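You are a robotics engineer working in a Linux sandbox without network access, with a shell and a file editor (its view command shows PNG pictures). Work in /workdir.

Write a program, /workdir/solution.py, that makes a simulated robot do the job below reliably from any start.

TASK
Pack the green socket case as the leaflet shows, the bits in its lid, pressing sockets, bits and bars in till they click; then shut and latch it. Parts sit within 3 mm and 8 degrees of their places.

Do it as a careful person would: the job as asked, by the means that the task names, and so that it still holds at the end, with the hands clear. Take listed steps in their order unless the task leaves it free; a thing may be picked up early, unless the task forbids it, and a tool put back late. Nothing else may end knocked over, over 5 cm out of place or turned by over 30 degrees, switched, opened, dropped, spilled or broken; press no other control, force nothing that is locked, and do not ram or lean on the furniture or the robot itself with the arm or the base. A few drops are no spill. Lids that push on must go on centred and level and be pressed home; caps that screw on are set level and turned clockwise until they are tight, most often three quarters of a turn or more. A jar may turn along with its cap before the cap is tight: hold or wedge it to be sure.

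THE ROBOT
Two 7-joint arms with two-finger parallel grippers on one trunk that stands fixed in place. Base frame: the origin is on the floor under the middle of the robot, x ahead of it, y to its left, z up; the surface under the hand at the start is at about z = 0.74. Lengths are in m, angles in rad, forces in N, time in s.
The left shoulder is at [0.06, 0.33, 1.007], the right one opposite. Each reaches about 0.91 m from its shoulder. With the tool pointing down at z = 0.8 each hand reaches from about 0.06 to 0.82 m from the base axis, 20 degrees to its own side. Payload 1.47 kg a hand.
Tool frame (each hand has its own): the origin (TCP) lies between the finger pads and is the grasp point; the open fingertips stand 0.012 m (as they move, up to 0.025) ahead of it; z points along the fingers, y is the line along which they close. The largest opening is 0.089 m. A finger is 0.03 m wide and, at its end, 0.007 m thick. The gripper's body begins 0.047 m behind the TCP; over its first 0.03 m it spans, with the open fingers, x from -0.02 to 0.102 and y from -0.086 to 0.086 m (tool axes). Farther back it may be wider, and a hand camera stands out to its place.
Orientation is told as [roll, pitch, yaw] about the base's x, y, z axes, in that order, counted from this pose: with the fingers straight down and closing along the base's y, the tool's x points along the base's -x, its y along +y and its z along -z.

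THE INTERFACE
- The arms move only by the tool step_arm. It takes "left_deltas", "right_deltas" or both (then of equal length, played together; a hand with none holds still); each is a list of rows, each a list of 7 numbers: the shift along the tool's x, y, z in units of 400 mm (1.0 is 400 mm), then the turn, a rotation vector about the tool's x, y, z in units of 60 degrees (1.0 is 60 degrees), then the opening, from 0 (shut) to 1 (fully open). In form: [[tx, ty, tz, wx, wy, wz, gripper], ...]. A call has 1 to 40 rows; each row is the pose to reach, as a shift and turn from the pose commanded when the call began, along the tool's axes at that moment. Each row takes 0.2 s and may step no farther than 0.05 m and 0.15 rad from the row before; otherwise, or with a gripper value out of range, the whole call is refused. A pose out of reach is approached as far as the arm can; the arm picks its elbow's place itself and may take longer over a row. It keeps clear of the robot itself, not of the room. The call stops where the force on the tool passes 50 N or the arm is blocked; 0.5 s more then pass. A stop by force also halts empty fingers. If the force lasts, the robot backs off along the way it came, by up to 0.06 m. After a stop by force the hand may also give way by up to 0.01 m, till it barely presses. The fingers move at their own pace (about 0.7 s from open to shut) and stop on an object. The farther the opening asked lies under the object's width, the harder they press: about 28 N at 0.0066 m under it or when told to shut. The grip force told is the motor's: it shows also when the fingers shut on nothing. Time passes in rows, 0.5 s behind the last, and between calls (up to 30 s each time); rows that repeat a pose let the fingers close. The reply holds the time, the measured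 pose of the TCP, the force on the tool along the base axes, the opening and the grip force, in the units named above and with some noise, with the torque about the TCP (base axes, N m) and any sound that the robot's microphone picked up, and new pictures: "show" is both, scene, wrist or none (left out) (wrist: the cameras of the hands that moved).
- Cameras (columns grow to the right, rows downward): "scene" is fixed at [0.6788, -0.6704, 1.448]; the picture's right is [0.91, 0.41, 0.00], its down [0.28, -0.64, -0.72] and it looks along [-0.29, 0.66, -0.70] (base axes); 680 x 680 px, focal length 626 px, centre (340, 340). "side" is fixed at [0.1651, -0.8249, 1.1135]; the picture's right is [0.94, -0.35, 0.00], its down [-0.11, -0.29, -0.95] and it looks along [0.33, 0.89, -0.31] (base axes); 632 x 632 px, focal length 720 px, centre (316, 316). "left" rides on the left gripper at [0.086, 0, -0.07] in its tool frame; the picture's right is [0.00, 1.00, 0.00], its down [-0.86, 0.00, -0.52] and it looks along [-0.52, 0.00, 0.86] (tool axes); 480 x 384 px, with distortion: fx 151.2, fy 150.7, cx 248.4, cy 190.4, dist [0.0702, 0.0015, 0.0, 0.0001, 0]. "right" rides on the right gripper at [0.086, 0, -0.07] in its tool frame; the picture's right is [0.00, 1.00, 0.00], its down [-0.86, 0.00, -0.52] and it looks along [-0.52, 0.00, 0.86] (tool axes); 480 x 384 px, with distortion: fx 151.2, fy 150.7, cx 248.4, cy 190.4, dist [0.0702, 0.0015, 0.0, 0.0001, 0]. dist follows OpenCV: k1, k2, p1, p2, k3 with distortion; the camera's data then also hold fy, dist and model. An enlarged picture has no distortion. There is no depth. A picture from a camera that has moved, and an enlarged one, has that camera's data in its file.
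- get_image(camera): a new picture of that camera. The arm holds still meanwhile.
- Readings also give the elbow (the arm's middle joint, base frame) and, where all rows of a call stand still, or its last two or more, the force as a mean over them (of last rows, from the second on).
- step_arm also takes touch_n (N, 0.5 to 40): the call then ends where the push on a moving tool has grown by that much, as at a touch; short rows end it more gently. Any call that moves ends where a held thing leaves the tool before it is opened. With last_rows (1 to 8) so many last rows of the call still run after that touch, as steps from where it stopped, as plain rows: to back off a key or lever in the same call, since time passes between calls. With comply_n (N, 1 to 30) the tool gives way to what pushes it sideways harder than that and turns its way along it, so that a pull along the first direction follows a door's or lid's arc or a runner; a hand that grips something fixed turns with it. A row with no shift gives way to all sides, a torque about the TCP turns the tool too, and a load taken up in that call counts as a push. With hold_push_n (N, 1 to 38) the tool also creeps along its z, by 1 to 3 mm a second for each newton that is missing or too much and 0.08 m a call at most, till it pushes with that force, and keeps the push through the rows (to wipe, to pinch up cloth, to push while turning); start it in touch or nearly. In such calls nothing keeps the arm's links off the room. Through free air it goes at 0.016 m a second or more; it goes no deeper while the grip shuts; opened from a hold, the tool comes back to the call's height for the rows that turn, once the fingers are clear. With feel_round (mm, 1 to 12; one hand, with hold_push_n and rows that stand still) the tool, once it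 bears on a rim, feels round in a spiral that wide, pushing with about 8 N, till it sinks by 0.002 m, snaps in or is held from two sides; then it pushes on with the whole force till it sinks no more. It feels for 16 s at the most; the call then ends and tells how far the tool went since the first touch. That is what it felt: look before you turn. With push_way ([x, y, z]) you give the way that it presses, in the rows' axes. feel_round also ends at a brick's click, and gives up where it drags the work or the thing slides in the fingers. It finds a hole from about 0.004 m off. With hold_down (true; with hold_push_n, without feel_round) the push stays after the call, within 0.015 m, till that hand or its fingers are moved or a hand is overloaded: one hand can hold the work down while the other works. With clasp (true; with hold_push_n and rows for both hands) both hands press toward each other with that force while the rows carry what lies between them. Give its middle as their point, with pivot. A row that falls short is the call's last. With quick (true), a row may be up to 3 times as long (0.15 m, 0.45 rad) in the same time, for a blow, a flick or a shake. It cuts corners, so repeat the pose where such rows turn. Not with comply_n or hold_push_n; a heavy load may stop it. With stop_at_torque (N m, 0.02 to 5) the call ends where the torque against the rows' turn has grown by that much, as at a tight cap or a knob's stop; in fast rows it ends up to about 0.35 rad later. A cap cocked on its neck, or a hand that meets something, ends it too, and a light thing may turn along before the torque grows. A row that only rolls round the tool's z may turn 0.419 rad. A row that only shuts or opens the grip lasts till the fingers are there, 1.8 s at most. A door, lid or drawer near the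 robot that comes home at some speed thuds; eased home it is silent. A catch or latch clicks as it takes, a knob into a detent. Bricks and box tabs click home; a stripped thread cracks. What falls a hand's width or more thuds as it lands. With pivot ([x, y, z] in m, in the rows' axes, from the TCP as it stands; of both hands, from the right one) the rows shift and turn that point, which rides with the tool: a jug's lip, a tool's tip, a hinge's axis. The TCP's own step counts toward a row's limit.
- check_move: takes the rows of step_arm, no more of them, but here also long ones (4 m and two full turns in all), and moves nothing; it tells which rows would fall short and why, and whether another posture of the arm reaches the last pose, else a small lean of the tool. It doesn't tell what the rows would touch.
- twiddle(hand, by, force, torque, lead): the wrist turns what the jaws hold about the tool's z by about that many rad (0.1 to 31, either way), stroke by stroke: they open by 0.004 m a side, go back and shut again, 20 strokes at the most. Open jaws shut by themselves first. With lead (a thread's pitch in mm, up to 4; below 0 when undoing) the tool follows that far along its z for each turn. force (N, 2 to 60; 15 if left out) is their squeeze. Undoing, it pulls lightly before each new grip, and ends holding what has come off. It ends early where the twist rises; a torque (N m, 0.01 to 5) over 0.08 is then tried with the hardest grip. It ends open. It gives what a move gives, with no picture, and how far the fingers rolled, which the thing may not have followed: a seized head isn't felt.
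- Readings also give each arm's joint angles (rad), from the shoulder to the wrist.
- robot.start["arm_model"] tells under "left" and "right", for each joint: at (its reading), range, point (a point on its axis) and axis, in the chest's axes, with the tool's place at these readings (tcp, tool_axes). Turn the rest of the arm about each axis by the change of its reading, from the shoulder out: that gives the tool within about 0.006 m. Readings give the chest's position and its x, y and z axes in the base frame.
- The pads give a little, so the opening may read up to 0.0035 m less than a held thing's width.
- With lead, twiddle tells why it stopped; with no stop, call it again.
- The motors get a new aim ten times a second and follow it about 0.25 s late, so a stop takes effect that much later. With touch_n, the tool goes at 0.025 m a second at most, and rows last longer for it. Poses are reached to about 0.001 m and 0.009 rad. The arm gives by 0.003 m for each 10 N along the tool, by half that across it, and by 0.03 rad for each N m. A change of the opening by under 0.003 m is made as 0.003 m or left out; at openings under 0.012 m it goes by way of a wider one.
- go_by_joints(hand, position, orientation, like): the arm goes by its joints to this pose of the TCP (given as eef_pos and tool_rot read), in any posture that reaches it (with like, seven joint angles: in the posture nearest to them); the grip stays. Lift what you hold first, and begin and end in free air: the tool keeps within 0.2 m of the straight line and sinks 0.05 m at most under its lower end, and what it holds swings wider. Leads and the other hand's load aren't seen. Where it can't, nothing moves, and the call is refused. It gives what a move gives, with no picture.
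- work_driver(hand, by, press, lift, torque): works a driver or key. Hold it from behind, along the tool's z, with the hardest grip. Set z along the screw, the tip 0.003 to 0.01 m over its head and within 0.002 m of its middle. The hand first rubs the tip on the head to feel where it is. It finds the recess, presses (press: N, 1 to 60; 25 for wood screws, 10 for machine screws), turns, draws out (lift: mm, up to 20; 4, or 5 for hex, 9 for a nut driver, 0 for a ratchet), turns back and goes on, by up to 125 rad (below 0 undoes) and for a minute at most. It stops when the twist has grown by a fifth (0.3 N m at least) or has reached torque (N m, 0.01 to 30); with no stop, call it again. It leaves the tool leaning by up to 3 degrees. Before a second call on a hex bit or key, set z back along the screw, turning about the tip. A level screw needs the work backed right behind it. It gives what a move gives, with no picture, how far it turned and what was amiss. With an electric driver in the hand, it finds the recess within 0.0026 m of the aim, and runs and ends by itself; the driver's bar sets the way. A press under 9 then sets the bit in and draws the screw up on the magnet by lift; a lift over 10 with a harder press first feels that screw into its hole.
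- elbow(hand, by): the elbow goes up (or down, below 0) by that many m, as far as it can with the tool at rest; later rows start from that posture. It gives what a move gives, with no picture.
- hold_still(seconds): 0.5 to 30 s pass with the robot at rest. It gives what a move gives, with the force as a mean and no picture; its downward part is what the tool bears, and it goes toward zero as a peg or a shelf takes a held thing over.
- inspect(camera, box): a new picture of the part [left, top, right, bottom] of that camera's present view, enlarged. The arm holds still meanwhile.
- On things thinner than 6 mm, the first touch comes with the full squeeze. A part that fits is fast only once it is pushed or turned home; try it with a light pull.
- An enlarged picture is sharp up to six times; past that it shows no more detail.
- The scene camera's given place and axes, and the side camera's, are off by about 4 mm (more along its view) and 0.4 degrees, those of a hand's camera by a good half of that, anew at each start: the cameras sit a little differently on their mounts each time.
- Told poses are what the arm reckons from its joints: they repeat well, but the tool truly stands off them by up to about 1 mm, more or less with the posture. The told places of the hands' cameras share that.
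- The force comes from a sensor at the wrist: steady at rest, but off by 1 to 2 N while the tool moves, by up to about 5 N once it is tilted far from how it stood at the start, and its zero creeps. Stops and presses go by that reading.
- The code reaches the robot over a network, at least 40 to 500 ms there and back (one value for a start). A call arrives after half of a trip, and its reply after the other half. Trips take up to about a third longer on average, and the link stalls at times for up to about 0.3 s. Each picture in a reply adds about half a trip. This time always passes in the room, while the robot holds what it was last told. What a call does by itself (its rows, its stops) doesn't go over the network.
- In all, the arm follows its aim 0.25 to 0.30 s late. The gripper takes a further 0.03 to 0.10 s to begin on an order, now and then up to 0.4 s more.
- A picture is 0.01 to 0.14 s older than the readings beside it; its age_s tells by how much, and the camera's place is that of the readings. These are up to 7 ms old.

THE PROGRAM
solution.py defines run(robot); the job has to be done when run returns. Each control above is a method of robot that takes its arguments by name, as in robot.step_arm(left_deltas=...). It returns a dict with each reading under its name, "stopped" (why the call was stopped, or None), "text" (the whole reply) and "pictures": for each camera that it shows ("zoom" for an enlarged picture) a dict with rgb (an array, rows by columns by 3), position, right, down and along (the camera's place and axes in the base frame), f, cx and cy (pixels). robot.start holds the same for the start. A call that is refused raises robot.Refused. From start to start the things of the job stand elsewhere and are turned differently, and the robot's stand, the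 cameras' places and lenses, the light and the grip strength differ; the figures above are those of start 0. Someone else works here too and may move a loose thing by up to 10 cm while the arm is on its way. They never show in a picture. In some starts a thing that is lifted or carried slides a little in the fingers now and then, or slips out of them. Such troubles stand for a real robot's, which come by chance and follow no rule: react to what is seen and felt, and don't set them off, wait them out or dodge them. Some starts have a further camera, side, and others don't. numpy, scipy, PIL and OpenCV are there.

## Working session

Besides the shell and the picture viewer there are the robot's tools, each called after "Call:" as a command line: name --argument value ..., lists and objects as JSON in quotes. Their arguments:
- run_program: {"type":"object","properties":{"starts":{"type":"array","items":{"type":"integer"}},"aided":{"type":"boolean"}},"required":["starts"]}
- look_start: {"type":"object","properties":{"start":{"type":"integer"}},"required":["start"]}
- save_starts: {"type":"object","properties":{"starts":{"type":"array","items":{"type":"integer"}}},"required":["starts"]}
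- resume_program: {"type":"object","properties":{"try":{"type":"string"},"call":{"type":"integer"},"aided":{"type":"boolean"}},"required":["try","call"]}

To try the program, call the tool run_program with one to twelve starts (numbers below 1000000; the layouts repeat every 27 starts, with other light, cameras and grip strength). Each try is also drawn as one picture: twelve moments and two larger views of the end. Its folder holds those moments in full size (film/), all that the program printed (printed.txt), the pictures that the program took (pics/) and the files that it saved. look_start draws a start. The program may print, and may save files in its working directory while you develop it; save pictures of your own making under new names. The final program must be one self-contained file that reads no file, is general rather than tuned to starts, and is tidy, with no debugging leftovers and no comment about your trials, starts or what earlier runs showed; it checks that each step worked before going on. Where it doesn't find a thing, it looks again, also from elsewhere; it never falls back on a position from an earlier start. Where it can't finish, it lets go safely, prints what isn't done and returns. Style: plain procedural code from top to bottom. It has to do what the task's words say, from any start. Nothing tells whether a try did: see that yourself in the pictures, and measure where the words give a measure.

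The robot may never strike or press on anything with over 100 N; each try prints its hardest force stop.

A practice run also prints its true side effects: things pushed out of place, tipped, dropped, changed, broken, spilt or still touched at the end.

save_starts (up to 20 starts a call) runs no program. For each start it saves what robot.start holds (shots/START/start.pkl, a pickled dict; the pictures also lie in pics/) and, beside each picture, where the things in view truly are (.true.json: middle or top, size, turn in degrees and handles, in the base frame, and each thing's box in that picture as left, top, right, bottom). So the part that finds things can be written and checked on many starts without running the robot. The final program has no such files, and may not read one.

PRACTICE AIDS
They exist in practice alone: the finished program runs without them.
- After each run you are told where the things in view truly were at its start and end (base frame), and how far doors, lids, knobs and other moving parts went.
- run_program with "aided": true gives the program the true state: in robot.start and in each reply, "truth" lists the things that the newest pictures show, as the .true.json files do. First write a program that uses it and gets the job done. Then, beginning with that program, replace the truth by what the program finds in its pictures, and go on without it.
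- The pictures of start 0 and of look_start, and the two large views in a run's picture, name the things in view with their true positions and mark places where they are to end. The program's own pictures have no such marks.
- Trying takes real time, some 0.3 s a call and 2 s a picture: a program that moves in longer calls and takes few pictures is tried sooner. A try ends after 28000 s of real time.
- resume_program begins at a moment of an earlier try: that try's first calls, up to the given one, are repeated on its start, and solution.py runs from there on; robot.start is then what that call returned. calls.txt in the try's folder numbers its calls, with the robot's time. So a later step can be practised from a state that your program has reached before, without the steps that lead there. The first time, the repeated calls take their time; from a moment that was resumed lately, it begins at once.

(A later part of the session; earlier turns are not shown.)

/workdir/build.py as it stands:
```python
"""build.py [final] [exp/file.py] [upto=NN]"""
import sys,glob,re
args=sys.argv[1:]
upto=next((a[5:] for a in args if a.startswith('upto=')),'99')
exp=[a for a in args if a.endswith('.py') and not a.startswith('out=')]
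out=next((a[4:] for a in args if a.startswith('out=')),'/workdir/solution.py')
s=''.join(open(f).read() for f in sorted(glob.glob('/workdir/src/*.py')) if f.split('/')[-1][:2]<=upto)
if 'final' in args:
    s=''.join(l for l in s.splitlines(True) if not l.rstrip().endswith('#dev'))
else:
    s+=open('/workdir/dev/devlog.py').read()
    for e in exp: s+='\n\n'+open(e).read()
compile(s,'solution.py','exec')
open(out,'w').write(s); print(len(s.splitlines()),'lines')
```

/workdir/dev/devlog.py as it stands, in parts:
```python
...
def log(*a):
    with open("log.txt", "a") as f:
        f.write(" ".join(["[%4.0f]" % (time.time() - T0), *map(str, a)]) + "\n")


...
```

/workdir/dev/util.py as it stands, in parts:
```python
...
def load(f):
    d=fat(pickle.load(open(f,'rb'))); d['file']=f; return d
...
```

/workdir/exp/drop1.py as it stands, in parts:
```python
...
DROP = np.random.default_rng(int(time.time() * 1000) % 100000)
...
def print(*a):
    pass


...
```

Call:
run_program --starts '[189,190,193,195,202]' --aided true

```text
start 189: the program ran to its end; ended at 4232 s after 3167 calls; force stops 1, the hardest at 50 N; side effects: none; picture: runs/029_start189/film.png
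truly, at the start (base frame, m): green socket case middle [0.447, 0.04, 0.753], turned -88.0 degrees; large ratchet middle [0.607, -0.206, 0.753], turned -93.0 degrees; ten millimetre socket middle [0.329, 0.154, 0.748], turned 67.0 degrees; eleven millimetre socket middle [0.393, 0.301, 0.749], turned -73.0 degrees; twelve millimetre socket middle [0.674, 0.356, 0.749], turned 118.0 degrees; thirteen millimetre socket middle [0.468, 0.422, 0.75], turned 18.0 degrees; fourteen millimetre socket middle [0.717, 0.12, 0.75], turned -100.0 degrees; fifteen millimetre socket middle [0.544, 0.35, 0.751], turned -51.0 degrees; seventeen millimetre socket middle [0.443, 0.289, 0.752], turned -118.0 degrees; nineteen millimetre socket middle [0.36, 0.247, 0.755], turned 79.0 degrees; red bit socket middle [0.437, -0.341, 0.749], turned 49.0 degrees; orange bit socket middle [0.481, -0.194, 0.749], turned -36.0 degrees; yellow bit socket middle [0.348, -0.167, 0.749], turned 112.0 degrees; green bit socket middle [0.532, -0.361, 0.749], turned 130.0 degrees; blue bit socket middle [0.458, -0.256, 0.749], turned 56.0 degrees; purple bit socket middle [0.375, -0.347, 0.749], turned -4.0 degrees
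truly, at the end (base frame, m): green socket case middle [0.377, -0.035, 0.753], turned -99.0 degrees; large ratchet middle [0.497, 0.252, 0.753], turned -152.0 degrees; ten millimetre socket middle [0.443, 0.065, 0.76], turned -150.0 degrees; eleven millimetre socket middle [0.438, 0.035, 0.76], turned 82.0 degrees; twelve millimetre socket middle [0.433, 0.005, 0.76], turned -81.0 degrees; thirteen millimetre socket middle [0.428, -0.025, 0.76], turned 132.0 degrees; fourteen millimetre socket middle [0.423, -0.056, 0.76], turned 169.0 degrees; fifteen millimetre socket middle [0.418, -0.087, 0.76], turned 123.0 degrees; seventeen millimetre socket middle [0.413, -0.117, 0.761], turned 152.0 degrees; nineteen millimetre socket middle [0.407, -0.149, 0.76], turned -2.0 degrees; red bit socket middle [0.549, 0.043, 0.757], turned 82.0 degrees; orange bit socket middle [0.544, 0.008, 0.757], turned 80.0 degrees; yellow bit socket middle [0.538, -0.027, 0.757], turned 80.0 degrees; green bit socket middle [0.532, -0.061, 0.757], turned 81.0 degrees; blue bit socket middle [0.582, -0.117, 0.754], turned 156.0 degrees; purple bit socket middle [0.521, -0.13, 0.757], turned -99.0 degrees

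start 190: the program ran to its end; ended at 6716 s after 4824 calls; force stops 1, the hardest at 50 N; side effects: none; picture: runs/029_start190/film.png
truly, at the start (base frame, m): green socket case middle [0.488, 0.05, 0.753], turned -90.0 degrees; large ratchet middle [0.66, -0.282, 0.753], turned -94.0 degrees; ten millimetre socket middle [0.507, 0.253, 0.748], turned 87.0 degrees; eleven millimetre socket middle [0.529, 0.409, 0.749], turned -31.0 degrees; twelve millimetre socket middle [0.801, 0.352, 0.749], turned 35.0 degrees; thirteen millimetre socket middle [0.39, 0.402, 0.75], turned -84.0 degrees; fourteen millimetre socket middle [0.768, 0.298, 0.75], turned 145.0 degrees; fifteen millimetre socket middle [0.491, 0.303, 0.751], turned -75.0 degrees; seventeen millimetre socket middle [0.42, 0.246, 0.752], turned -122.0 degrees; nineteen millimetre socket middle [0.576, 0.347, 0.755], turned -37.0 degrees; red bit socket middle [0.594, -0.146, 0.749], turned -50.0 degrees; orange bit socket middle [0.411, -0.214, 0.749], turned -62.0 degrees; yellow bit socket middle [0.397, -0.128, 0.749], turned -99.0 degrees; green bit socket middle [0.55, -0.338, 0.749], turned -63.0 degrees; blue bit socket middle [0.48, -0.212, 0.749], turned -105.0 degrees; purple bit socket middle [0.385, 0.012, 0.749], turned -172.0 degrees
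truly, at the end (base frame, m): green socket case middle [0.487, 0.05, 0.753], turned -90.0 degrees; large ratchet middle [0.442, 0.045, 0.759], turned -90.0 degrees; ten millimetre socket middle [0.535, 0.161, 0.76], turned 130.0 degrees; eleven millimetre socket middle [0.535, 0.13, 0.76], turned 99.0 degrees; twelve millimetre socket middle [0.535, 0.1, 0.76], turned 38.0 degrees; thirteen millimetre socket middle [0.55, 0.072, 0.754], turned -1.0 degrees; fourteen millimetre socket middle [0.536, 0.038, 0.76], turned -104.0 degrees; fifteen millimetre socket middle [0.536, 0.007, 0.76], turned 122.0 degrees; seventeen millimetre socket middle [0.536, -0.025, 0.76], turned -179.0 degrees; nineteen millimetre socket middle [0.569, 0.256, 0.755], turned -144.0 degrees; red bit socket middle [0.626, 0.156, 0.76], turned -180.0 degrees; orange bit socket middle [0.693, 0.116, 0.754], turned -164.0 degrees; yellow bit socket middle [0.644, 0.086, 0.757], turned 127.0 degrees; green bit socket middle [0.645, 0.051, 0.757], turned -38.0 degrees; blue bit socket middle [0.606, -0.054, 0.754], turned -36.0 degrees; purple bit socket middle [0.645, -0.019, 0.757], turned 91.0 degrees

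start 193: the program ran to its end; ended at 4541 s after 3524 calls; force stops 0; side effects: none; picture: runs/029_start193/film.png
truly, at the start (base frame, m): green socket case middle [0.491, -0.016, 0.753], turned -88.0 degrees; large ratchet middle [0.664, -0.298, 0.753], turned -91.0 degrees; ten millimetre socket middle [0.593, 0.252, 0.748], turned -69.0 degrees; eleven millimetre socket middle [0.66, 0.241, 0.749], turned -57.0 degrees; twelve millimetre socket middle [0.628, 0.34, 0.749], turned -86.0 degrees; thirteen millimetre socket middle [0.383, 0.093, 0.75], turned 89.0 degrees; fourteen millimetre socket middle [0.431, 0.166, 0.75], turned -12.0 degrees; fifteen millimetre socket middle [0.671, 0.174, 0.751], turned 154.0 degrees; seventeen millimetre socket middle [0.555, 0.183, 0.752], turned 132.0 degrees; nineteen millimetre socket middle [0.684, 0.34, 0.755], turned -123.0 degrees; red bit socket middle [0.457, -0.292, 0.749], turned 35.0 degrees; orange bit socket middle [0.618, -0.165, 0.749], turned 89.0 degrees; yellow bit socket middle [0.455, -0.203, 0.749], turned 160.0 degrees; green bit socket middle [0.505, -0.375, 0.749], turned 132.0 degrees; blue bit socket middle [0.417, -0.38, 0.749], turned 155.0 degrees; purple bit socket middle [0.531, -0.259, 0.749], turned 81.0 degrees
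truly, at the end (base frame, m): green socket case middle [0.489, -0.016, 0.753], turned -87.0 degrees; large ratchet middle [0.444, -0.023, 0.759], turned -87.0 degrees; ten millimetre socket middle [0.532, 0.096, 0.76], turned -52.0 degrees; eleven millimetre socket middle [0.533, 0.066, 0.76], turned 62.0 degrees; twelve millimetre socket middle [0.535, 0.036, 0.76], turned -19.0 degrees; thirteen millimetre socket middle [0.536, 0.005, 0.76], turned -171.0 degrees; fourteen millimetre socket middle [0.538, -0.026, 0.76], turned -35.0 degrees; fifteen millimetre socket middle [0.539, -0.057, 0.76], turned -51.0 degrees; seventeen millimetre socket middle [0.541, -0.089, 0.76], turned 75.0 degrees; nineteen millimetre socket middle [0.542, -0.12, 0.76], turned -135.0 degrees; red bit socket middle [0.641, 0.097, 0.757], turned 93.0 degrees; orange bit socket middle [0.642, 0.062, 0.757], turned -86.0 degrees; yellow bit socket middle [0.644, 0.027, 0.757], turned 94.0 degrees; green bit socket middle [0.599, -0.128, 0.77], turned 85.0 degrees; blue bit socket middle [0.648, -0.043, 0.757], turned 93.0 degrees; purple bit socket middle [0.649, -0.078, 0.757], turned 94.0 degrees

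start 195: the program ran to its end; ended at 6883 s after 4410 calls; force stops 0; side effects: set socket on the floor; picture: runs/029_start195/film.png
truly, at the start (base frame, m): green socket case middle [0.525, -0.096, 0.753], turned -97.0 degrees; large ratchet middle [0.685, -0.485, 0.753], turned -87.0 degrees; ten millimetre socket middle [0.397, -0.112, 0.748], turned -103.0 degrees; eleven millimetre socket middle [0.386, -0.168, 0.749], turned 175.0 degrees; twelve millimetre socket middle [0.497, 0.188, 0.749], turned 93.0 degrees; thirteen millimetre socket middle [0.392, 0.088, 0.75], turned -143.0 degrees; fourteen millimetre socket middle [0.706, 0.088, 0.75], turned -173.0 degrees; fifteen millimetre socket middle [0.467, 0.119, 0.751], turned -87.0 degrees; seventeen millimetre socket middle [0.621, 0.166, 0.752], turned 177.0 degrees; nineteen millimetre socket middle [0.626, 0.116, 0.755], turned -103.0 degrees; red bit socket middle [0.391, -0.027, 0.749], turned -175.0 degrees; orange bit socket middle [0.568, -0.402, 0.749], turned 169.0 degrees; yellow bit socket middle [0.511, -0.287, 0.749], turned 59.0 degrees; green bit socket middle [0.474, -0.429, 0.749], turned 121.0 degrees; blue bit socket middle [0.374, -0.222, 0.749], turned 147.0 degrees; purple bit socket middle [0.652, -0.305, 0.749], turned 30.0 degrees
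truly, at the end (base frame, m):

start 202: the program ran to its end; ended at 7861 s after 4420 calls; force stops 0; side effects: none; picture: runs/029_start202/film.png
truly, at the start (base frame, m): green socket case middle [0.464, -0.053, 0.753], turned -101.0 degrees; large ratchet middle [0.621, -0.325, 0.753], turned -97.0 degrees; ten millimetre socket middle [0.724, 0.172, 0.748], turned 142.0 degrees; eleven millimetre socket middle [0.589, 0.234, 0.749], turned 120.0 degrees; twelve millimetre socket middle [0.639, 0.206, 0.749], turned 158.0 degrees; thirteen millimetre socket middle [0.589, 0.285, 0.75], turned 80.0 degrees; fourteen millimetre socket middle [0.327, -0.123, 0.75], turned 36.0 degrees; fifteen millimetre socket middle [0.533, 0.144, 0.751], turned -79.0 degrees; seventeen millimetre socket middle [0.335, 0.043, 0.752], turned -80.0 degrees; nineteen millimetre socket middle [0.521, 0.275, 0.755], turned 21.0 degrees; red bit socket middle [0.746, -0.15, 0.749], turned 134.0 degrees; orange bit socket middle [0.386, -0.47, 0.749], turned 79.0 degrees; yellow bit socket middle [0.543, -0.427, 0.749], turned -58.0 degrees; green bit socket middle [0.44, -0.312, 0.749], turned 174.0 degrees; blue bit socket middle [0.38, -0.373, 0.749], turned -41.0 degrees; purple bit socket middle [0.505, -0.336, 0.749], turned 84.0 degrees
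truly, at the end (base frame, m): green socket case middle [0.459, -0.053, 0.753], turned -100.0 degrees; large ratchet middle [0.479, -0.109, 0.769], turned -102.0 degrees; ten millimetre socket middle [0.527, 0.046, 0.76], turned 71.0 degrees; eleven millimetre socket middle [0.521, 0.017, 0.76], turned -114.0 degrees; twelve millimetre socket middle [0.516, -0.013, 0.76], turned -45.0 degrees; thirteen millimetre socket middle [0.51, -0.044, 0.76], turned 168.0 degrees; fourteen millimetre socket middle [0.505, -0.074, 0.76], turned -127.0 degrees; fifteen millimetre socket middle [0.558, 0.022, 0.782], turned 94.0 degrees; seventeen millimetre socket middle [0.494, -0.136, 0.76], turned -122.0 degrees; nineteen millimetre socket middle [0.488, -0.167, 0.76], turned 46.0 degrees; red bit socket middle [0.633, 0.022, 0.757], turned -99.0 degrees; orange bit socket middle [0.627, -0.012, 0.757], turned 81.0 degrees; yellow bit socket middle [0.621, -0.047, 0.757], turned 78.0 degrees; green bit socket middle [0.614, -0.081, 0.757], turned 157.0 degrees; blue bit socket middle [0.608, -0.116, 0.757], turned 80.0 degrees; purple bit socket middle [0.602, -0.15, 0.757], turned -101.0 degrees
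```

```bash
cd /workdir; cat > dev/drops.py <<'E'
import sys,glob,re
AB=[('not where it was','W'),('not in view','V'),('no way','N'),('did not close','C'),('met something','M'),('slipped','S'),('has slid','L'),('gone home','H'),('does not sit','F'),('does not go','G'),('line up','U'),('stopped','X'),('bare table','B'),('fallen off','P')]
n=ok=0
for run in sorted(glob.glob('/workdir/runs/'+sys.argv[1])):
    out=[];cur='';dropped=False
    for l in open(run+'/log.txt'):
        if '] DROP' in l: cur+='|'; dropped=True
        elif '--- move' in l: cur+='.'
        elif '--- drag' in l: cur+='d'
        elif '--- flip' in l: cur+='f'
        elif '!!!!!' in l and 'dropped' not in l: cur+=('c' if 'the case' in l else '')+next((b for a,b in AB if a in l),'?')
        elif '] RESULT' in l:
            name=l.split('RESULT ')[1].replace(' mm socket','').replace(' bit','').split(); good=name[-1]=='True'
            n+=dropped; ok+=dropped and good
            if not good or re.search('[A-Zd]',cur): out.append('%s%s %s'%('' if good else '**',name[0],cur))
            cur='';dropped=False
    print(run[-3:],'; '.join(out))
print(ok,'of',n)
E
python3 dev/drops.py '029*'; du -sh runs/029*; df -h /workdir | tail -1; timeout 60 python3 -c "
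import pickle,glob
d=pickle.load(open(sorted(glob.glob('runs/029_start193/d*sight.pkl'))[-5],'rb')); print(d['truth']['green bit socket']); print(d['truth']['large ratchet']); print(list(d['truth']))"
```

```text
189 11 ..S..S..; 13 ..|.W..; 17 ..C.|...; 19 .S.|....S..; long ..|.S.; short .|d...; **ratchet .|.G.C.C.C.C.C; red ..|.d..S.; orange .|..d..; **blue .|.W.W.W.W..W.W; purple .|.W..; white .|..B..
190 11 ..|d.d.d...; 12 .C..B.|....S.; **13 ..|.W.W.Wd.d.dNdNdN; 14 .BW.|....; 17 .SW...|....; **19 .|...W..W.W.W.W.W; short .|.W..; ratchet .|.d.W...CWd.d.d.d.d.d.d.d..; **red .|.W.W.W.W.W..W; **orange .|.W.W.WV.W.W; yellow .|.W...; green .|.W.W...; **blue .|.W....M..M...M...W.W; purple .|.W...; **white .|.WNNNNN
193 10 ..|d.d.d.d.d...B...; 11 ...|d...; 14 .W..W.W...|d.W.d..; 15 ..|.W.W...; 17 ..|..W.P.....; 19 .|.....W...; short .|...W...; red ..|..L..; **green .|.X...W.W..W.W.W; purple .|..B.H.; white .|...H.
195 10 ..|..CW.W.d.d.d.d...; **11 ..|...Wd..B.W..MW.W; **12 .B..M..M.W.W..|.W; **13 .W.W..|.W.W.W.W; 14 ...|..M....?.W....; **15 .W.W..W.WXXX; 17 .W..|.Wd.W.d.W....; 19 .|.W....; **long .X.W....X..X...X.WV; ratchet .W.|.; **red .W.|.WNNNN; **orange ..|.W...XXXXX; green .|..C.X..; purple .|..M..d..M.d....; white .|.W..
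202 10 ..|.d.d.d.d.d.d.d.d.d.d.d.d.d.d.S....; 11 .S...|.W...; **15 ..S.|.W..W.W.W.W; 17 ..|.W.; 19 .|.W.W.W.; short .W.|W..; **ratchet .|..C...........C...C.......; red ..S.|.W...; yellow .|.d.d.d..d..; green .|.W..W.W.W..; blue .|.W...; purple .|.W..W....; white ..W.W.|...
71 of 87
657M	runs/029_start189
1.1G	runs/029_start190
811M	runs/029_start193
1.1G	runs/029_start195
889M	runs/029_start202
/dev/vda        252G   13G   69G  16% /
{'name': 'green bit socket', 'centre': [0.599, -0.128, 0.77], 'size': [0.017, 0.05, 0.017], 'yaw': 85.0, 'tilt': 90, 'foot_top_z': [0.745, 0.795]}
{'name': 'large ratchet', 'centre': [0.444, -0.023, 0.759], 'size': [0.203, 0.032, 0.026], 'yaw': -87.0, 'tilt': 0, 'foot_top_z': [0.746, 0.773]}
['green socket case', 'large ratchet', 'ten millimetre socket', 'eleven millimetre socket', 'twelve millimetre socket', 'thirteen millimetre socket', 'fourteen millimetre socket', 'fifteen millimetre socket', 'seventeen millimetre socket', 'nineteen millimetre socket', 'red bit socket', 'orange bit socket', 'yellow bit socket', 'green bit socket', 'blue bit socket', 'purple bit socket']
```

```bash
cd /workdir && python3 build.py && timeout 120 python3 dev/check.py; wc -l src/*.py solution.py; ls runs | tail -20
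```

```text
2276 lines
checked
    92 src/10_geometry.py
   126 src/20_arm.py
   134 src/30_pictures.py
   119 src/35_fit.py
   179 src/40_things.py
   279 src/45_finding.py
   225 src/50_clear.py
   186 src/55_looking.py
   179 src/60_planning.py
   188 src/70_handling.py
   190 src/75_seating.py
   215 src/80_closing.py
   106 src/90_main.py
  2276 solution.py
  4494 total
027_start159
027_start160
027_start161
027_start164
027_start167
027_start169
027_start171
027_start179
027_start182
028_start189
028_start190
028_start193
028_start195
028_start200
028_start202
029_start189
029_start190
029_start193
029_start195
029_start202
```

```bash
cd /workdir && timeout 300 python3 dev/drops.py '029*'
```

```text
189 11 ..S..S..; 13 ..|.W..; 17 ..C.|...; 19 .S.|....S..; long ..|.S.; short .|d...; **ratchet .|.G.C.C.C.C.C; red ..|.d..S.; orange .|..d..; **blue .|.W.W.W.W..W.W; purple .|.W..; white .|..B..
190 11 ..|d.d.d...; 12 .C..B.|....S.; **13 ..|.W.W.Wd.d.dNdNdN; 14 .BW.|....; 17 .SW...|....; **19 .|...W..W.W.W.W.W; short .|.W..; ratchet .|.d.W...CWd.d.d.d.d.d.d.d..; **red .|.W.W.W.W.W..W; **orange .|.W.W.WV.W.W; yellow .|.W...; green .|.W.W...; **blue .|.W....M..M...M...W.W; purple .|.W...; **white .|.WNNNNN
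193 10 ..|d.d.d.d.d...B...; 11 ...|d...; 14 .W..W.W...|d.W.d..; 15 ..|.W.W...; 17 ..|..W.P.....; 19 .|.....W...; short .|...W...; red ..|..L..; **green .|.X...W.W..W.W.W; purple .|..B.H.; white .|...H.
195 10 ..|..CW.W.d.d.d.d...; **11 ..|...Wd..B.W..MW.W; **12 .B..M..M.W.W..|.W; **13 .W.W..|.W.W.W.W; 14 ...|..M....?.W....; **15 .W.W..W.WXXX; 17 .W..|.Wd.W.d.W....; 19 .|.W....; **long .X.W....X..X...X.WV; ratchet .W.|.; **red .W.|.WNNNN; **orange ..|.W...XXXXX; green .|..C.X..; purple .|..M..d..M.d....; white .|.W..
202 10 ..|.d.d.d.d.d.d.d.d.d.d.d.d.d.d.S....; 11 .S...|.W...; **15 ..S.|.W..W.W.W.W; 17 ..|.W.; 19 .|.W.W.W.; short .W.|W..; **ratchet .|..C...........C...C.......; red ..S.|.W...; yellow .|.d.d.d..d..; green .|.W..W.W.W..; blue .|.W...; purple .|.W..W....; white ..W.W.|...
71 of 87
```

```bash
cd /workdir && cat src/10_geometry.py src/20_arm.py src/30_pictures.py src/35_fit.py
```

```text
"""Pack the socket case, then shut and latch it."""
import itertools
import time  #dev

import cv2
import numpy as np
from scipy import ndimage, optimize
from scipy.spatial.transform import Rotation

MM = 0.001
DEG = np.pi / 180
HANDS = ("left", "right")


class Setback(Exception):
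    """A step did not work out; the caller looks again and starts it anew."""


# ---------------------------------------------------------------- geometry

UP = np.array([0.0, 0.0, 1.0])
DOWN = np.diag([-1.0, 1.0, -1.0, 1.0])


def shift(x=0.0, y=0.0, z=0.0):
    pose = np.eye(4)
    pose[:3, 3] = x, y, z
    return pose


def turn(x=0.0, y=0.0, z=0.0):
    pose = np.eye(4)
    pose[:3, :3] = cv2.Rodrigues(np.array([x, y, z], float))[0]
    return pose


def inverse(pose):
    return np.linalg.inv(pose)


def moved_to(pose, position):
    return shift(*(position - pose[:3, 3])) @ pose


def apply(pose, points):
    return np.asarray(points, float) @ pose[:3, :3].T + pose[:3, 3]


def rotation_vector(pose):
    return Rotation.from_matrix(pose[..., :3, :3]).as_rotvec()


def norm(vectors):
    return np.linalg.norm(vectors, axis=-1)


def unit(vectors):
    return vectors / np.maximum(norm(vectors), 1e-12)[..., None]


def wrap(angle):
    return (angle + np.pi) % (2 * np.pi) - np.pi


def heading(vector):
    return np.arctan2(vector[1], vector[0])


def gap(a, b):
    """Distance and angle between two poses."""
    cosine = (np.sum(a[:3, :3] * b[:3, :3]) - 1) / 2
    return norm(a[:3, 3] - b[:3, 3]), np.arccos(np.clip(cosine, -1, 1))


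def tool_pose(position, yaw, lean=(0.0, 0.0)):
    return shift(*position) @ turn(z=yaw) @ turn(lean[0], lean[1]) @ DOWN


def yaw_and_lean(pose):
    upright = pose @ DOWN
    yaw = np.arctan2(upright[1, 0] - upright[0, 1], upright[0, 0] + upright[1, 1])
    return yaw, rotation_vector(turn(z=-yaw) @ upright)[:2]


def line(start, end, pace=0.04, winding=0):
    """Tool poses from start to end, a row apart; winding adds whole turns about the vertical."""
    (yaw0, lean0), (yaw1, lean1) = yaw_and_lean(start), yaw_and_lean(end)
    sweep = wrap(yaw1 - yaw0) + 2 * np.pi * winding
    way = end[:3, 3] - start[:3, 3]
    rows = int(np.ceil(max(norm(way) / pace, np.hypot(sweep, 1.3 * norm(lean1 - lean0)) / 0.135, 1)))
    return [tool_pose(start[:3, 3] + t * way, yaw0 + t * sweep, lean0 + t * (lean1 - lean0))
            for t in np.arange(1, rows + 1) / rows]


# ---------------------------------------------------------------- the arms

FULL_OPENING = 0.089


def tip_reach(opening):
    """How far the fingertips stand ahead of the TCP; they swing on links 55 mm long."""
    return np.sqrt(0.055 ** 2 - (opening / 2 - 0.009) ** 2) - 0.030


def listen(job, reply):
    sounds = " ".join(row for row in reply["text"].split("\n") if row.startswith("heard"))
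    job["clicked"] |= "snap" in sounds or "click" in sounds


def note_readings(job, reply):
    for hand in HANDS:
        arm = job[hand]
        pose = shift(*reply[hand + "_eef_pos"])
        pose[:3, :3] = Rotation.from_euler("xyz", reply[hand + "_tool_rot"]).as_matrix()
        arm["pose"] = pose @ DOWN
        arm["joints"] = np.array(reply[hand + "_joint angles"], float)
        arm["force"] = np.array(reply[hand + "_ft_force"], float)
        arm["width"] = float(reply[hand + "_gripper_width"])


def forward(arm, joints):
    """Tool poses, joint places and joint axes for a batch of joint angles."""
    model = arm["model"]
    rotation = np.tile(arm["chest"][:3, :3], (len(joints), 1, 1))
    offset = np.tile(arm["chest"][:3, 3], (len(joints), 1))
    places, axes = [], []
    for point, axis, angle in zip(model["point"], unit(model["axis"]), (joints - model["at"]).T):
        places.append(rotation @ point + offset)
        axes.append(rotation @ axis)
        rotation = rotation @ Rotation.from_rotvec(angle[:, None] * axis).as_matrix()
        offset = places[-1] - rotation @ point
    poses = np.tile(np.eye(4), (len(joints), 1, 1))
    poses[:, :3, :3] = rotation @ model["tool_axes"].T
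    poses[:, :3, 3] = rotation @ model["tcp"] + offset
    return poses, np.stack(places, 1), np.stack(axes, 1)


def solve_joints(arm, joints, goals, rounds):
    """Least-motion inverse kinematics: the joints, what is left of the error, and the joint places."""
    for _ in range(rounds + 1):
        poses, places, axes = forward(arm, joints)
        error = np.hstack([goals[:, :3, 3] - poses[:, :3, 3],
                           0.3 * rotation_vector(goals[:, :3, :3] @ poses[:, :3, :3].transpose(0, 2, 1))])
        if norm(error).max() < 0.5 * MM:
            break
        columns = np.concatenate([np.cross(axes, poses[:, None, :3, 3] - places), 0.3 * axes], 2)
        square = columns.transpose(0, 2, 1) @ columns + 1e-4 * np.eye(6)
        step = (columns @ np.linalg.solve(square, error[..., None]))[..., 0]
        joints = joints + step / np.maximum(np.abs(step).max(1, keepdims=True) / 0.4, 1)
    return joints, norm(error), places


def easy_postures(arm, goals):
    """The elbow-up joints for each goal, reached from a posture that faces it."""
    model = arm["model"]
    outward = goals[:, :3, 3] - 0.25 * goals[:, :3, 2] - apply(arm["chest"], model["point"][0])
    bearing = heading(outward.T)
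    upright = goals @ DOWN
    yaw = np.arctan2(upright[:, 1, 0] - upright[:, 0, 1], upright[:, 0, 0] + upright[:, 1, 1])
    sense = np.sign(model["axis"][0][2])
    seeds = np.tile([0.0, 0.2, 0.0, 1.9, 0.0, 1.04, 0.0], (len(goals), 1))
    seeds[:, 0] = sense * bearing
    seeds[:, 6] = sense * wrap(bearing - yaw + np.pi)
    joints, error, places = solve_joints(arm, seeds, goals, 14)
    joints[:, 6] = wrap(joints[:, 6])
    return joints, error, places


def slack(arm, joints, error):
    """How far postures are from the joints' ends and from a stretched elbow, in rad; below 0 if out of reach."""
    low, high = arm["model"]["range"].T
    room = np.minimum(joints - low, high - joints)
    room[:, 3] = np.minimum(joints[:, 3] - 0.45, 2 * (high[3] - joints[:, 3]) + 0.05)
    return np.where(error < 2 * MM, room.min(1), -1.0)


def arm_line(arm, tools):
    """Points along the arm, from the shoulder to the fingers, with the tool at each of these poses."""
    places = np.concatenate([easy_postures(arm, tools)[2], tools[:, None, :3, 3]], axis=1)
    return np.linspace(places[:, :-1], places[:, 1:], 8).reshape(-1, 3)


def row_to(arm, pose):
    change = inverse(arm["aim"]) @ pose
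    return [*map(float, change[:3, 3] / 0.4), *map(float, rotation_vector(change) / (60 * DEG)),
            arm["opening"] / FULL_OPENING]


def play(job, hand, poses, opening=None, **options):
    """Send the tool through the poses, a row each. Returns why it stopped, or None."""
    arm = job[hand]
    if opening is not None:
        arm["opening"] = float(np.clip(opening, 0, FULL_OPENING))
    for first in range(0, len(poses), 40):
        rows = [row_to(arm, pose) for pose in poses[first:first + 40]]
        reply = job["robot"].step_arm(**{hand + "_deltas": rows}, **options)
        note_readings(job, reply)
        listen(job, reply)
        arm["aim"] = poses[first + len(rows) - 1]
        distance, angle = gap(arm["aim"], arm["pose"])
        log_move(job, hand, reply, len(rows), options)  #dev
        fell_short = distance - 1.2 * MM * norm(arm["force"]) > 6 * MM or angle > 0.1
        if reply["stopped"] or fell_short:
            arm["aim"] = arm["pose"] if angle > 0.02 else moved_to(arm["aim"], arm["pose"][:3, 3])
        if arm["part"] and arm["width"] < 0.003:
            arm["part"] = None
            raise Setback("it has slipped out of the fingers")
        if reply["stopped"] or fell_short:
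            return reply["stopped"] or "the arm fell short"
    return None


def give(arm, direction):
    """Where to aim, per metre of over-travel, so that the springy arm pushes purely along the direction."""
    poses, places, axes = forward(arm, arm["joints"][None])
    columns = np.cross(axes[0], apply(poses[0], [0, 0, 0.025]) - places[0])
    way = columns.T @ columns @ direction
    return 0.3 * direction + 0.7 * way / (way @ direction)


# ---------------------------------------------------------------- pictures

# Two mixes of red, green and blue in which the checks of the tablecloth cancel out.
UNCHECKED = np.array([[-0.548, 0.458, 1.090], [-0.624, 1.619, -0.995]], np.float32)
# Middle of the hue and its half width in degrees, and the least saturation.
HUES = {"red": (3, 8, 0.42), "orange": (21, 8, 0.50), "yellow": (50, 11, 0.42), "green": (133, 21, 0.28),
        "blue": (226, 10, 0.38), "purple": (275, 16, 0.30), "pink": (339, 12, 0.22),
        "shell": (146, 18, 0.20), "cloth": (204, 12, 0.12), "floor": (28, 12, 0.16)}
LAYERS = ["edge", *HUES, "white", "dark", "busy"]
EDGE_BINS = 8


def camera_pose(picture):
    pose = shift(*picture["position"])
    axes = np.stack([picture["right"], picture["down"], picture["along"]], 1)
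    pose[:3, :3] = Rotation.from_matrix(axes).as_matrix()
    return pose


def colour_cast(picture):
    """How the camera shows grey things, as red, green and blue relative to green."""
    colours = np.float32(cv2.blur(np.asarray(picture["rgb"]), (4, 4))[::4, ::4]).reshape(-1, 3)
    colours = colours[(colours.max(1) < 245) & (colours.min(1) > 30)]
    shares, cast = colours / colours[:, 1:2], np.ones(3, np.float32)
    for tinted in (0.4, 0.25, 0.15):
        cast = np.median([cast, *shares[np.ptp(shares / cast, axis=1) < tinted]], axis=0)
    return cast


def ring(centre, radius, count=12):
    angles = np.arange(count) * 2 * np.pi / count
    return np.asarray(centre) + radius * np.stack([np.cos(angles), np.sin(angles), 0 * angles], 1)


def photograph(job, hand, points):
    """An enlarged picture of the points, taken by the hand's camera."""
    arm = job[hand]
    lens = arm["lens"]
    seen = apply(inverse(arm["pose"] @ arm["mount"]), points)
    flat = np.clip(seen[:, :2] / np.maximum(seen[:, 2:], 0.02), -2, 2)
    square = (flat ** 2).sum(1, keepdims=True)
    flat *= 1 + lens["dist"][0] * square + lens["dist"][1] * square ** 2
    pixels = flat * [lens["f"], lens["fy"]] + [lens["cx"], lens["cy"]]
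    size = np.array(lens["rgb"].shape[1::-1])
    half = size / 2 * np.clip((np.ptp(pixels, axis=0) / size).max(), 1 / 6, 0.8)
    middle = np.clip((pixels.min(0) + pixels.max(0)) / 2, half, size - half)
    box = [int(round(side)) for side in (*(middle - half), *(middle + half))]
    reply = job["robot"].inspect(camera=hand, box=box)
    listen(job, reply)
    picture = reply["pictures"]["zoom"]
    arm["pose"] = camera_pose(picture) @ inverse(arm["mount"])
    return {"rgb": np.asarray(picture["rgb"]), "f": picture["f"], "centre": np.array([picture["cx"], picture["cy"]]),
            "camera": shift(*arm["pose"][:3, :3] @ arm["mount_error"]) @ camera_pose(picture),
            "tool": arm["pose"], "width": arm["width"], "cast": arm["cast"], "layers": {}}


def project(view, points):
    """Pixel places and depths of the points."""
    seen = (points - view["camera"][:3, 3]) @ view["camera"][:3, :3]
    depth = np.maximum(seen[..., 2], 0.01)
    return seen[..., :2] * (view["f"] / depth)[..., None] + (view["centre"] - 0.5), depth


def ramp(value, low, high):
    return np.clip((value - low) / (high - low), 0, 1)


def balanced(view):
    """The view's colours without the camera's cast; overexposed parts stay white."""
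    return np.float32(np.minimum(view["rgb"] / view["cast"], 255 / view["cast"].max()))


def develop(view):
    """Colours, and edges other than those of the cloth's pattern."""
    soft = cv2.GaussianBlur(balanced(view), (0, 0), 1.0)
    mixes = soft @ UNCHECKED.T
    level = cv2.GaussianBlur(soft.max(2), (0, 0), 3) + 25
    slopes = np.stack([cv2.Sobel(mixes, -1, 1, 0), cv2.Sobel(mixes, -1, 0, 1)], -1)
    strength = norm(slopes)
    slope = np.where(strength[..., :1] > strength[..., 1:], slopes[:, :, 0], slopes[:, :, 1]) / level[..., None]
    across, down = (np.ascontiguousarray(1000 * part, np.int16) for part in np.moveaxis(slope, 2, 0))
    view["layers"].update(hsv=np.float16(cv2.cvtColor(soft, cv2.COLOR_RGB2HSV)), plain=np.float16(mixes[..., 0]),
                          direction=np.float16(np.arctan2(slope[..., 0], -slope[..., 1])),
                          lines=cv2.Canny(across, down, 170, 300, L2gradient=True) > 0)


def likeness(view, name):
    """How well each pixel fits the name, from 0 to 1."""
    layers = view["layers"]
    hue, saturation, value = np.float32(np.moveaxis(layers["hsv"], 2, 0))
    if name == "white":
        return ramp(saturation, 0.3, 0.2) * (1 - likeness(view, "dark"))
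    if name == "dark":
        brightest = cv2.blur(cv2.dilate(value, np.ones((61, 61), np.uint8)), (61, 61))
        return ramp(value / np.maximum(brightest, 1), 0.55, 0.35)
    if name == "busy":
        plain = np.uint8(np.clip(layers["plain"], 0, 255))
        ground = cv2.medianBlur(plain, 101)
        contrast = cv2.blur(cv2.absdiff(plain, ground) / (np.float32(ground) + 20), (9, 9))
        texture = cv2.blur(np.float32(layers["lines"]), (31, 31))
        return ramp(contrast, 0.04, 0.12) * ramp(texture, 0.04, 0.07) * (1 - likeness(view, "cloth"))
    middle, half, least = HUES[name]
    off = np.abs((hue - middle + 180) % 360 - 180)
    return ramp(off, half + 2, half - 2) * ramp(saturation, least - 0.06, least + 0.06) * ramp(value, 20, 35)


def edge_distances(view):
    """For each direction, how many pixels each pixel lies from the nearest edge that runs that way."""
    lines, direction = view["layers"]["lines"], np.float32(view["layers"]["direction"])
    near = [np.abs(wrap(2 * direction - 2 * np.pi * i / EDGE_BINS)) < 48 * DEG for i in range(EDGE_BINS)]
    return np.stack([cv2.distanceTransform(np.uint8(~(lines & chosen)), cv2.DIST_L2, 5) for chosen in near])


def layer(view, name):
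    """The likeness from 0 to 255, or for "edge" the distances in quarters of a pixel; kept as bytes."""
    layers = view["layers"]
    if not layers:
        develop(view)
    if name not in layers:
        values = 4 * np.minimum(edge_distances(view), 63) if name == "edge" else 255 * likeness(view, name)
        layers[name] = np.uint8(values + 0.5)
    return layers[name]


def clear_pixels(view, solids):
    """The pixels that none of the solids, given by their corners, cover."""
    clear = np.zeros(view["rgb"].shape[:2], np.uint8)
    clear[3:-3, 3:-3] = 1
    for corners in solids:
        hull = cv2.convexHull(np.int32(np.clip(project(view, corners)[0], -9000, 9000)))
        cv2.fillConvexPoly(clear, hull, 0)
    return clear > 0


# ---------------------------------------------------------------- fitting models to pictures
# A model is a table of marks. Each has a place, the direction of its edge, the direction from which it can be
# seen, a radius by which it lies out on a round body's outline, the layer that it is to match, and a weight.

def marks(points, weight, match="edge", along=(1, 0, 0), facing=(0, 0, 0), radius=0.0):
    table = np.zeros((len(points), 12))
    table[:, :3], table[:, 3:6], table[:, 6:9] = np.asarray(points) * MM, unit(np.asarray(along, float)), facing
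    table[:, 9:] = radius * MM, LAYERS.index(match), weight / len(points)
    return table


def stroke(start, end, weight, count=6, facing=(0, 0, 0)):
    return marks(np.linspace(start, end, 2 * count + 1)[1::2], weight, "edge", np.subtract(end, start), facing)


def circle(centre, radius, weight, count=16):
    spokes = ring(0, 1, count)
    return marks(centre + radius * spokes, weight, along=np.cross(spokes, (0, 0, 1)))


def frame(x0, x1, y0, y1, z, weight, count=3):
    corners = [(x0, y0, z), (x1, y0, z), (x1, y1, z), (x0, y1, z)]
    return np.vstack([stroke(corners[i - 1], corners[i], weight / 4, count) for i in range(4)])


def patch(xs, ys, z, weight, match):
    return marks(list(itertools.product(xs, ys, [z])), weight, match)


def flanks(x0, x1, radius, weight, match="edge", count=8):
    """Both outlines of a cylinder that lies along x."""
    axis = np.linspace((x0, 0, 0), (x1, 0, 0), count)
    return np.vstack([marks(axis, weight / 2, match, radius=side * radius) for side in (1, -1)])


def hoop(x, radius, weight, match="edge", face=0, count=20):
    """A circle round x: on the cylinder's side, or on the end face that looks toward face * x."""
    spokes = np.roll(ring(0, 1, count), 1, axis=1)
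    return marks((x, 0, 0) + radius * spokes, weight, match, np.cross(spokes, (1, 0, 0)),
                 (face, 0, 0) if face else spokes)


def placed(model, pose, scale=1.0):
    """The model moved to the pose, with its weights scaled."""
    directions = model[:, 3:9].reshape(-1, 2, 3) @ pose[:3, :3].T
    return np.hstack([apply(pose, model[:, :3]), directions.reshape(-1, 6), model[:, 9:] * (1, 1, scale)])


def pixel_index(view, pixels):
    rows, columns = view["rgb"].shape[:2]
    whole = (pixels + 0.5).astype(int)
    return np.clip(whole[..., 1], 0, rows - 1) * columns + np.clip(whole[..., 0], 0, columns - 1)


def aspect(view, clear, model, poses):
    """For each pose: where the marks lie on the body, which face the camera, which show, and their edges' bins."""
    rotations, places = poses[:, :3, :3], poses[:, None, :3, 3]
    to_eye = (view["camera"][:3, 3] - places) @ rotations - model[:, :3]
    sideways = np.cross(model[:, 3:6], to_eye)
    points = model[:, :3] + sideways * (model[:, 9] / np.sqrt(np.maximum(norm(sideways) ** 2 - model[:, 9] ** 2,
                                                                         1e-6)))[..., None]
    pixels = project(view, points @ rotations.transpose(0, 2, 1) + places)[0]
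    ahead = project(view, (points + MM * model[:, 3:6]) @ rotations.transpose(0, 2, 1) + places)[0] - pixels
    bins = np.round(np.arctan2(ahead[..., 1], ahead[..., 0]) / np.pi * EDGE_BINS).astype(int) % EDGE_BINS
    turned_to_eye = (unit(to_eye) * model[:, 6:9]).sum(-1) >= 0.2 * norm(model[:, 6:9])
    return points, turned_to_eye, turned_to_eye & clear.ravel()[pixel_index(view, pixels)], bins


def agreement(views, clears, model, poses, tolerance, share):
    """How well the poses, in groups that lie near their first, match the views: about 0 to 1."""
    total, possible = 0.0, 0.03 * np.abs(model[:, 11]).sum()
    for view, clear in zip(views, clears):
        points, facing, shown, bins = aspect(view, clear, model, poses[:, 0])
        pixels, depth = project(view, points[:, None] @ poses[..., :3, :3].swapaxes(2, 3) + poses[..., None, :3, 3])
        index = pixel_index(view, pixels)
        weights = (shown * model[:, 11])[:, None]
        possible = possible + np.maximum(weights, 0).sum(-1)
        for number in np.unique(model[:, 10]).astype(int):
            chosen = model[:, 10] == number
            values = layer(view, LAYERS[number]).ravel()
            if number == 0:
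                distance = values[index[..., chosen] + clear.size * bins[:, None, chosen]] / np.float32(4)
                match = 1 / (1 + (distance / (0.7 + tolerance * view["f"] / depth[:, :1, chosen])) ** 2)
            else:
                match = values[index[..., chosen]] / np.float32(255)
            total = total + (match * weights[..., chosen]).sum(-1)
    return total / np.maximum(possible, share * (facing @ np.maximum(model[:, 11], 0))[:, None])


def fit(views, model, guesses, spread, axes=np.eye(4), hidden=(), rounds=12, share=0.0):
    """The pose near one of the guesses that matches the views best, and its agreement.

    spread tells how far it may lie from a guess: three shifts in mm and three turns in degrees along the axes.
    hidden lists solids that stand before the thing; share is how much of it has to show for a full score."""
    random = np.random.default_rng(0)
    clears = [clear_pixels(view, hidden) for view in views]
    guesses = np.reshape(guesses, (-1, 4, 4))
    scale = np.array(spread) * np.repeat([MM, DEG], 3)
    offsets = np.zeros((len(guesses), 6))
    reach = max(scale[:3].max(), MM)
    for step in np.geomspace(1, 0.12 * MM / reach, rounds):
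        tries = random.normal(size=(len(guesses), 48 if len(guesses) > 4 else 160, 6)) * step * (scale > 0)
        tries *= random.uniform(size=(*tries.shape[:2], 1)) * 1.2 + 0.2
        tries[:, 0] = 0
        tries += offsets[:, None]
        changes = (tries * scale).reshape(-1, 2, 3) @ axes[:3, :3].T
        poses = np.repeat(guesses, tries.shape[1], axis=0)
        poses[:, :3, 3] += changes[:, 0]
        poses[:, :3, :3] = Rotation.from_rotvec(changes[:, 1]).as_matrix() @ poses[:, :3, :3]
        poses = poses.reshape(len(guesses), -1, 4, 4)
        scores = np.vstack([agreement(views, clears, model, poses[i:i + 8], 0.25 * MM + 0.4 * step * reach, share)
                            for i in range(0, len(poses), 8)])
        scores -= 0.002 * norm(tries) ** 2
        best = scores.argmax(1)
        kept = np.argsort(-scores.max(1))[:max(2, int(0.7 * len(guesses)))]
        guesses, offsets = guesses[kept], tries[kept, best[kept]]
    return poses[kept[0], best[kept[0]]], scores.max()
```

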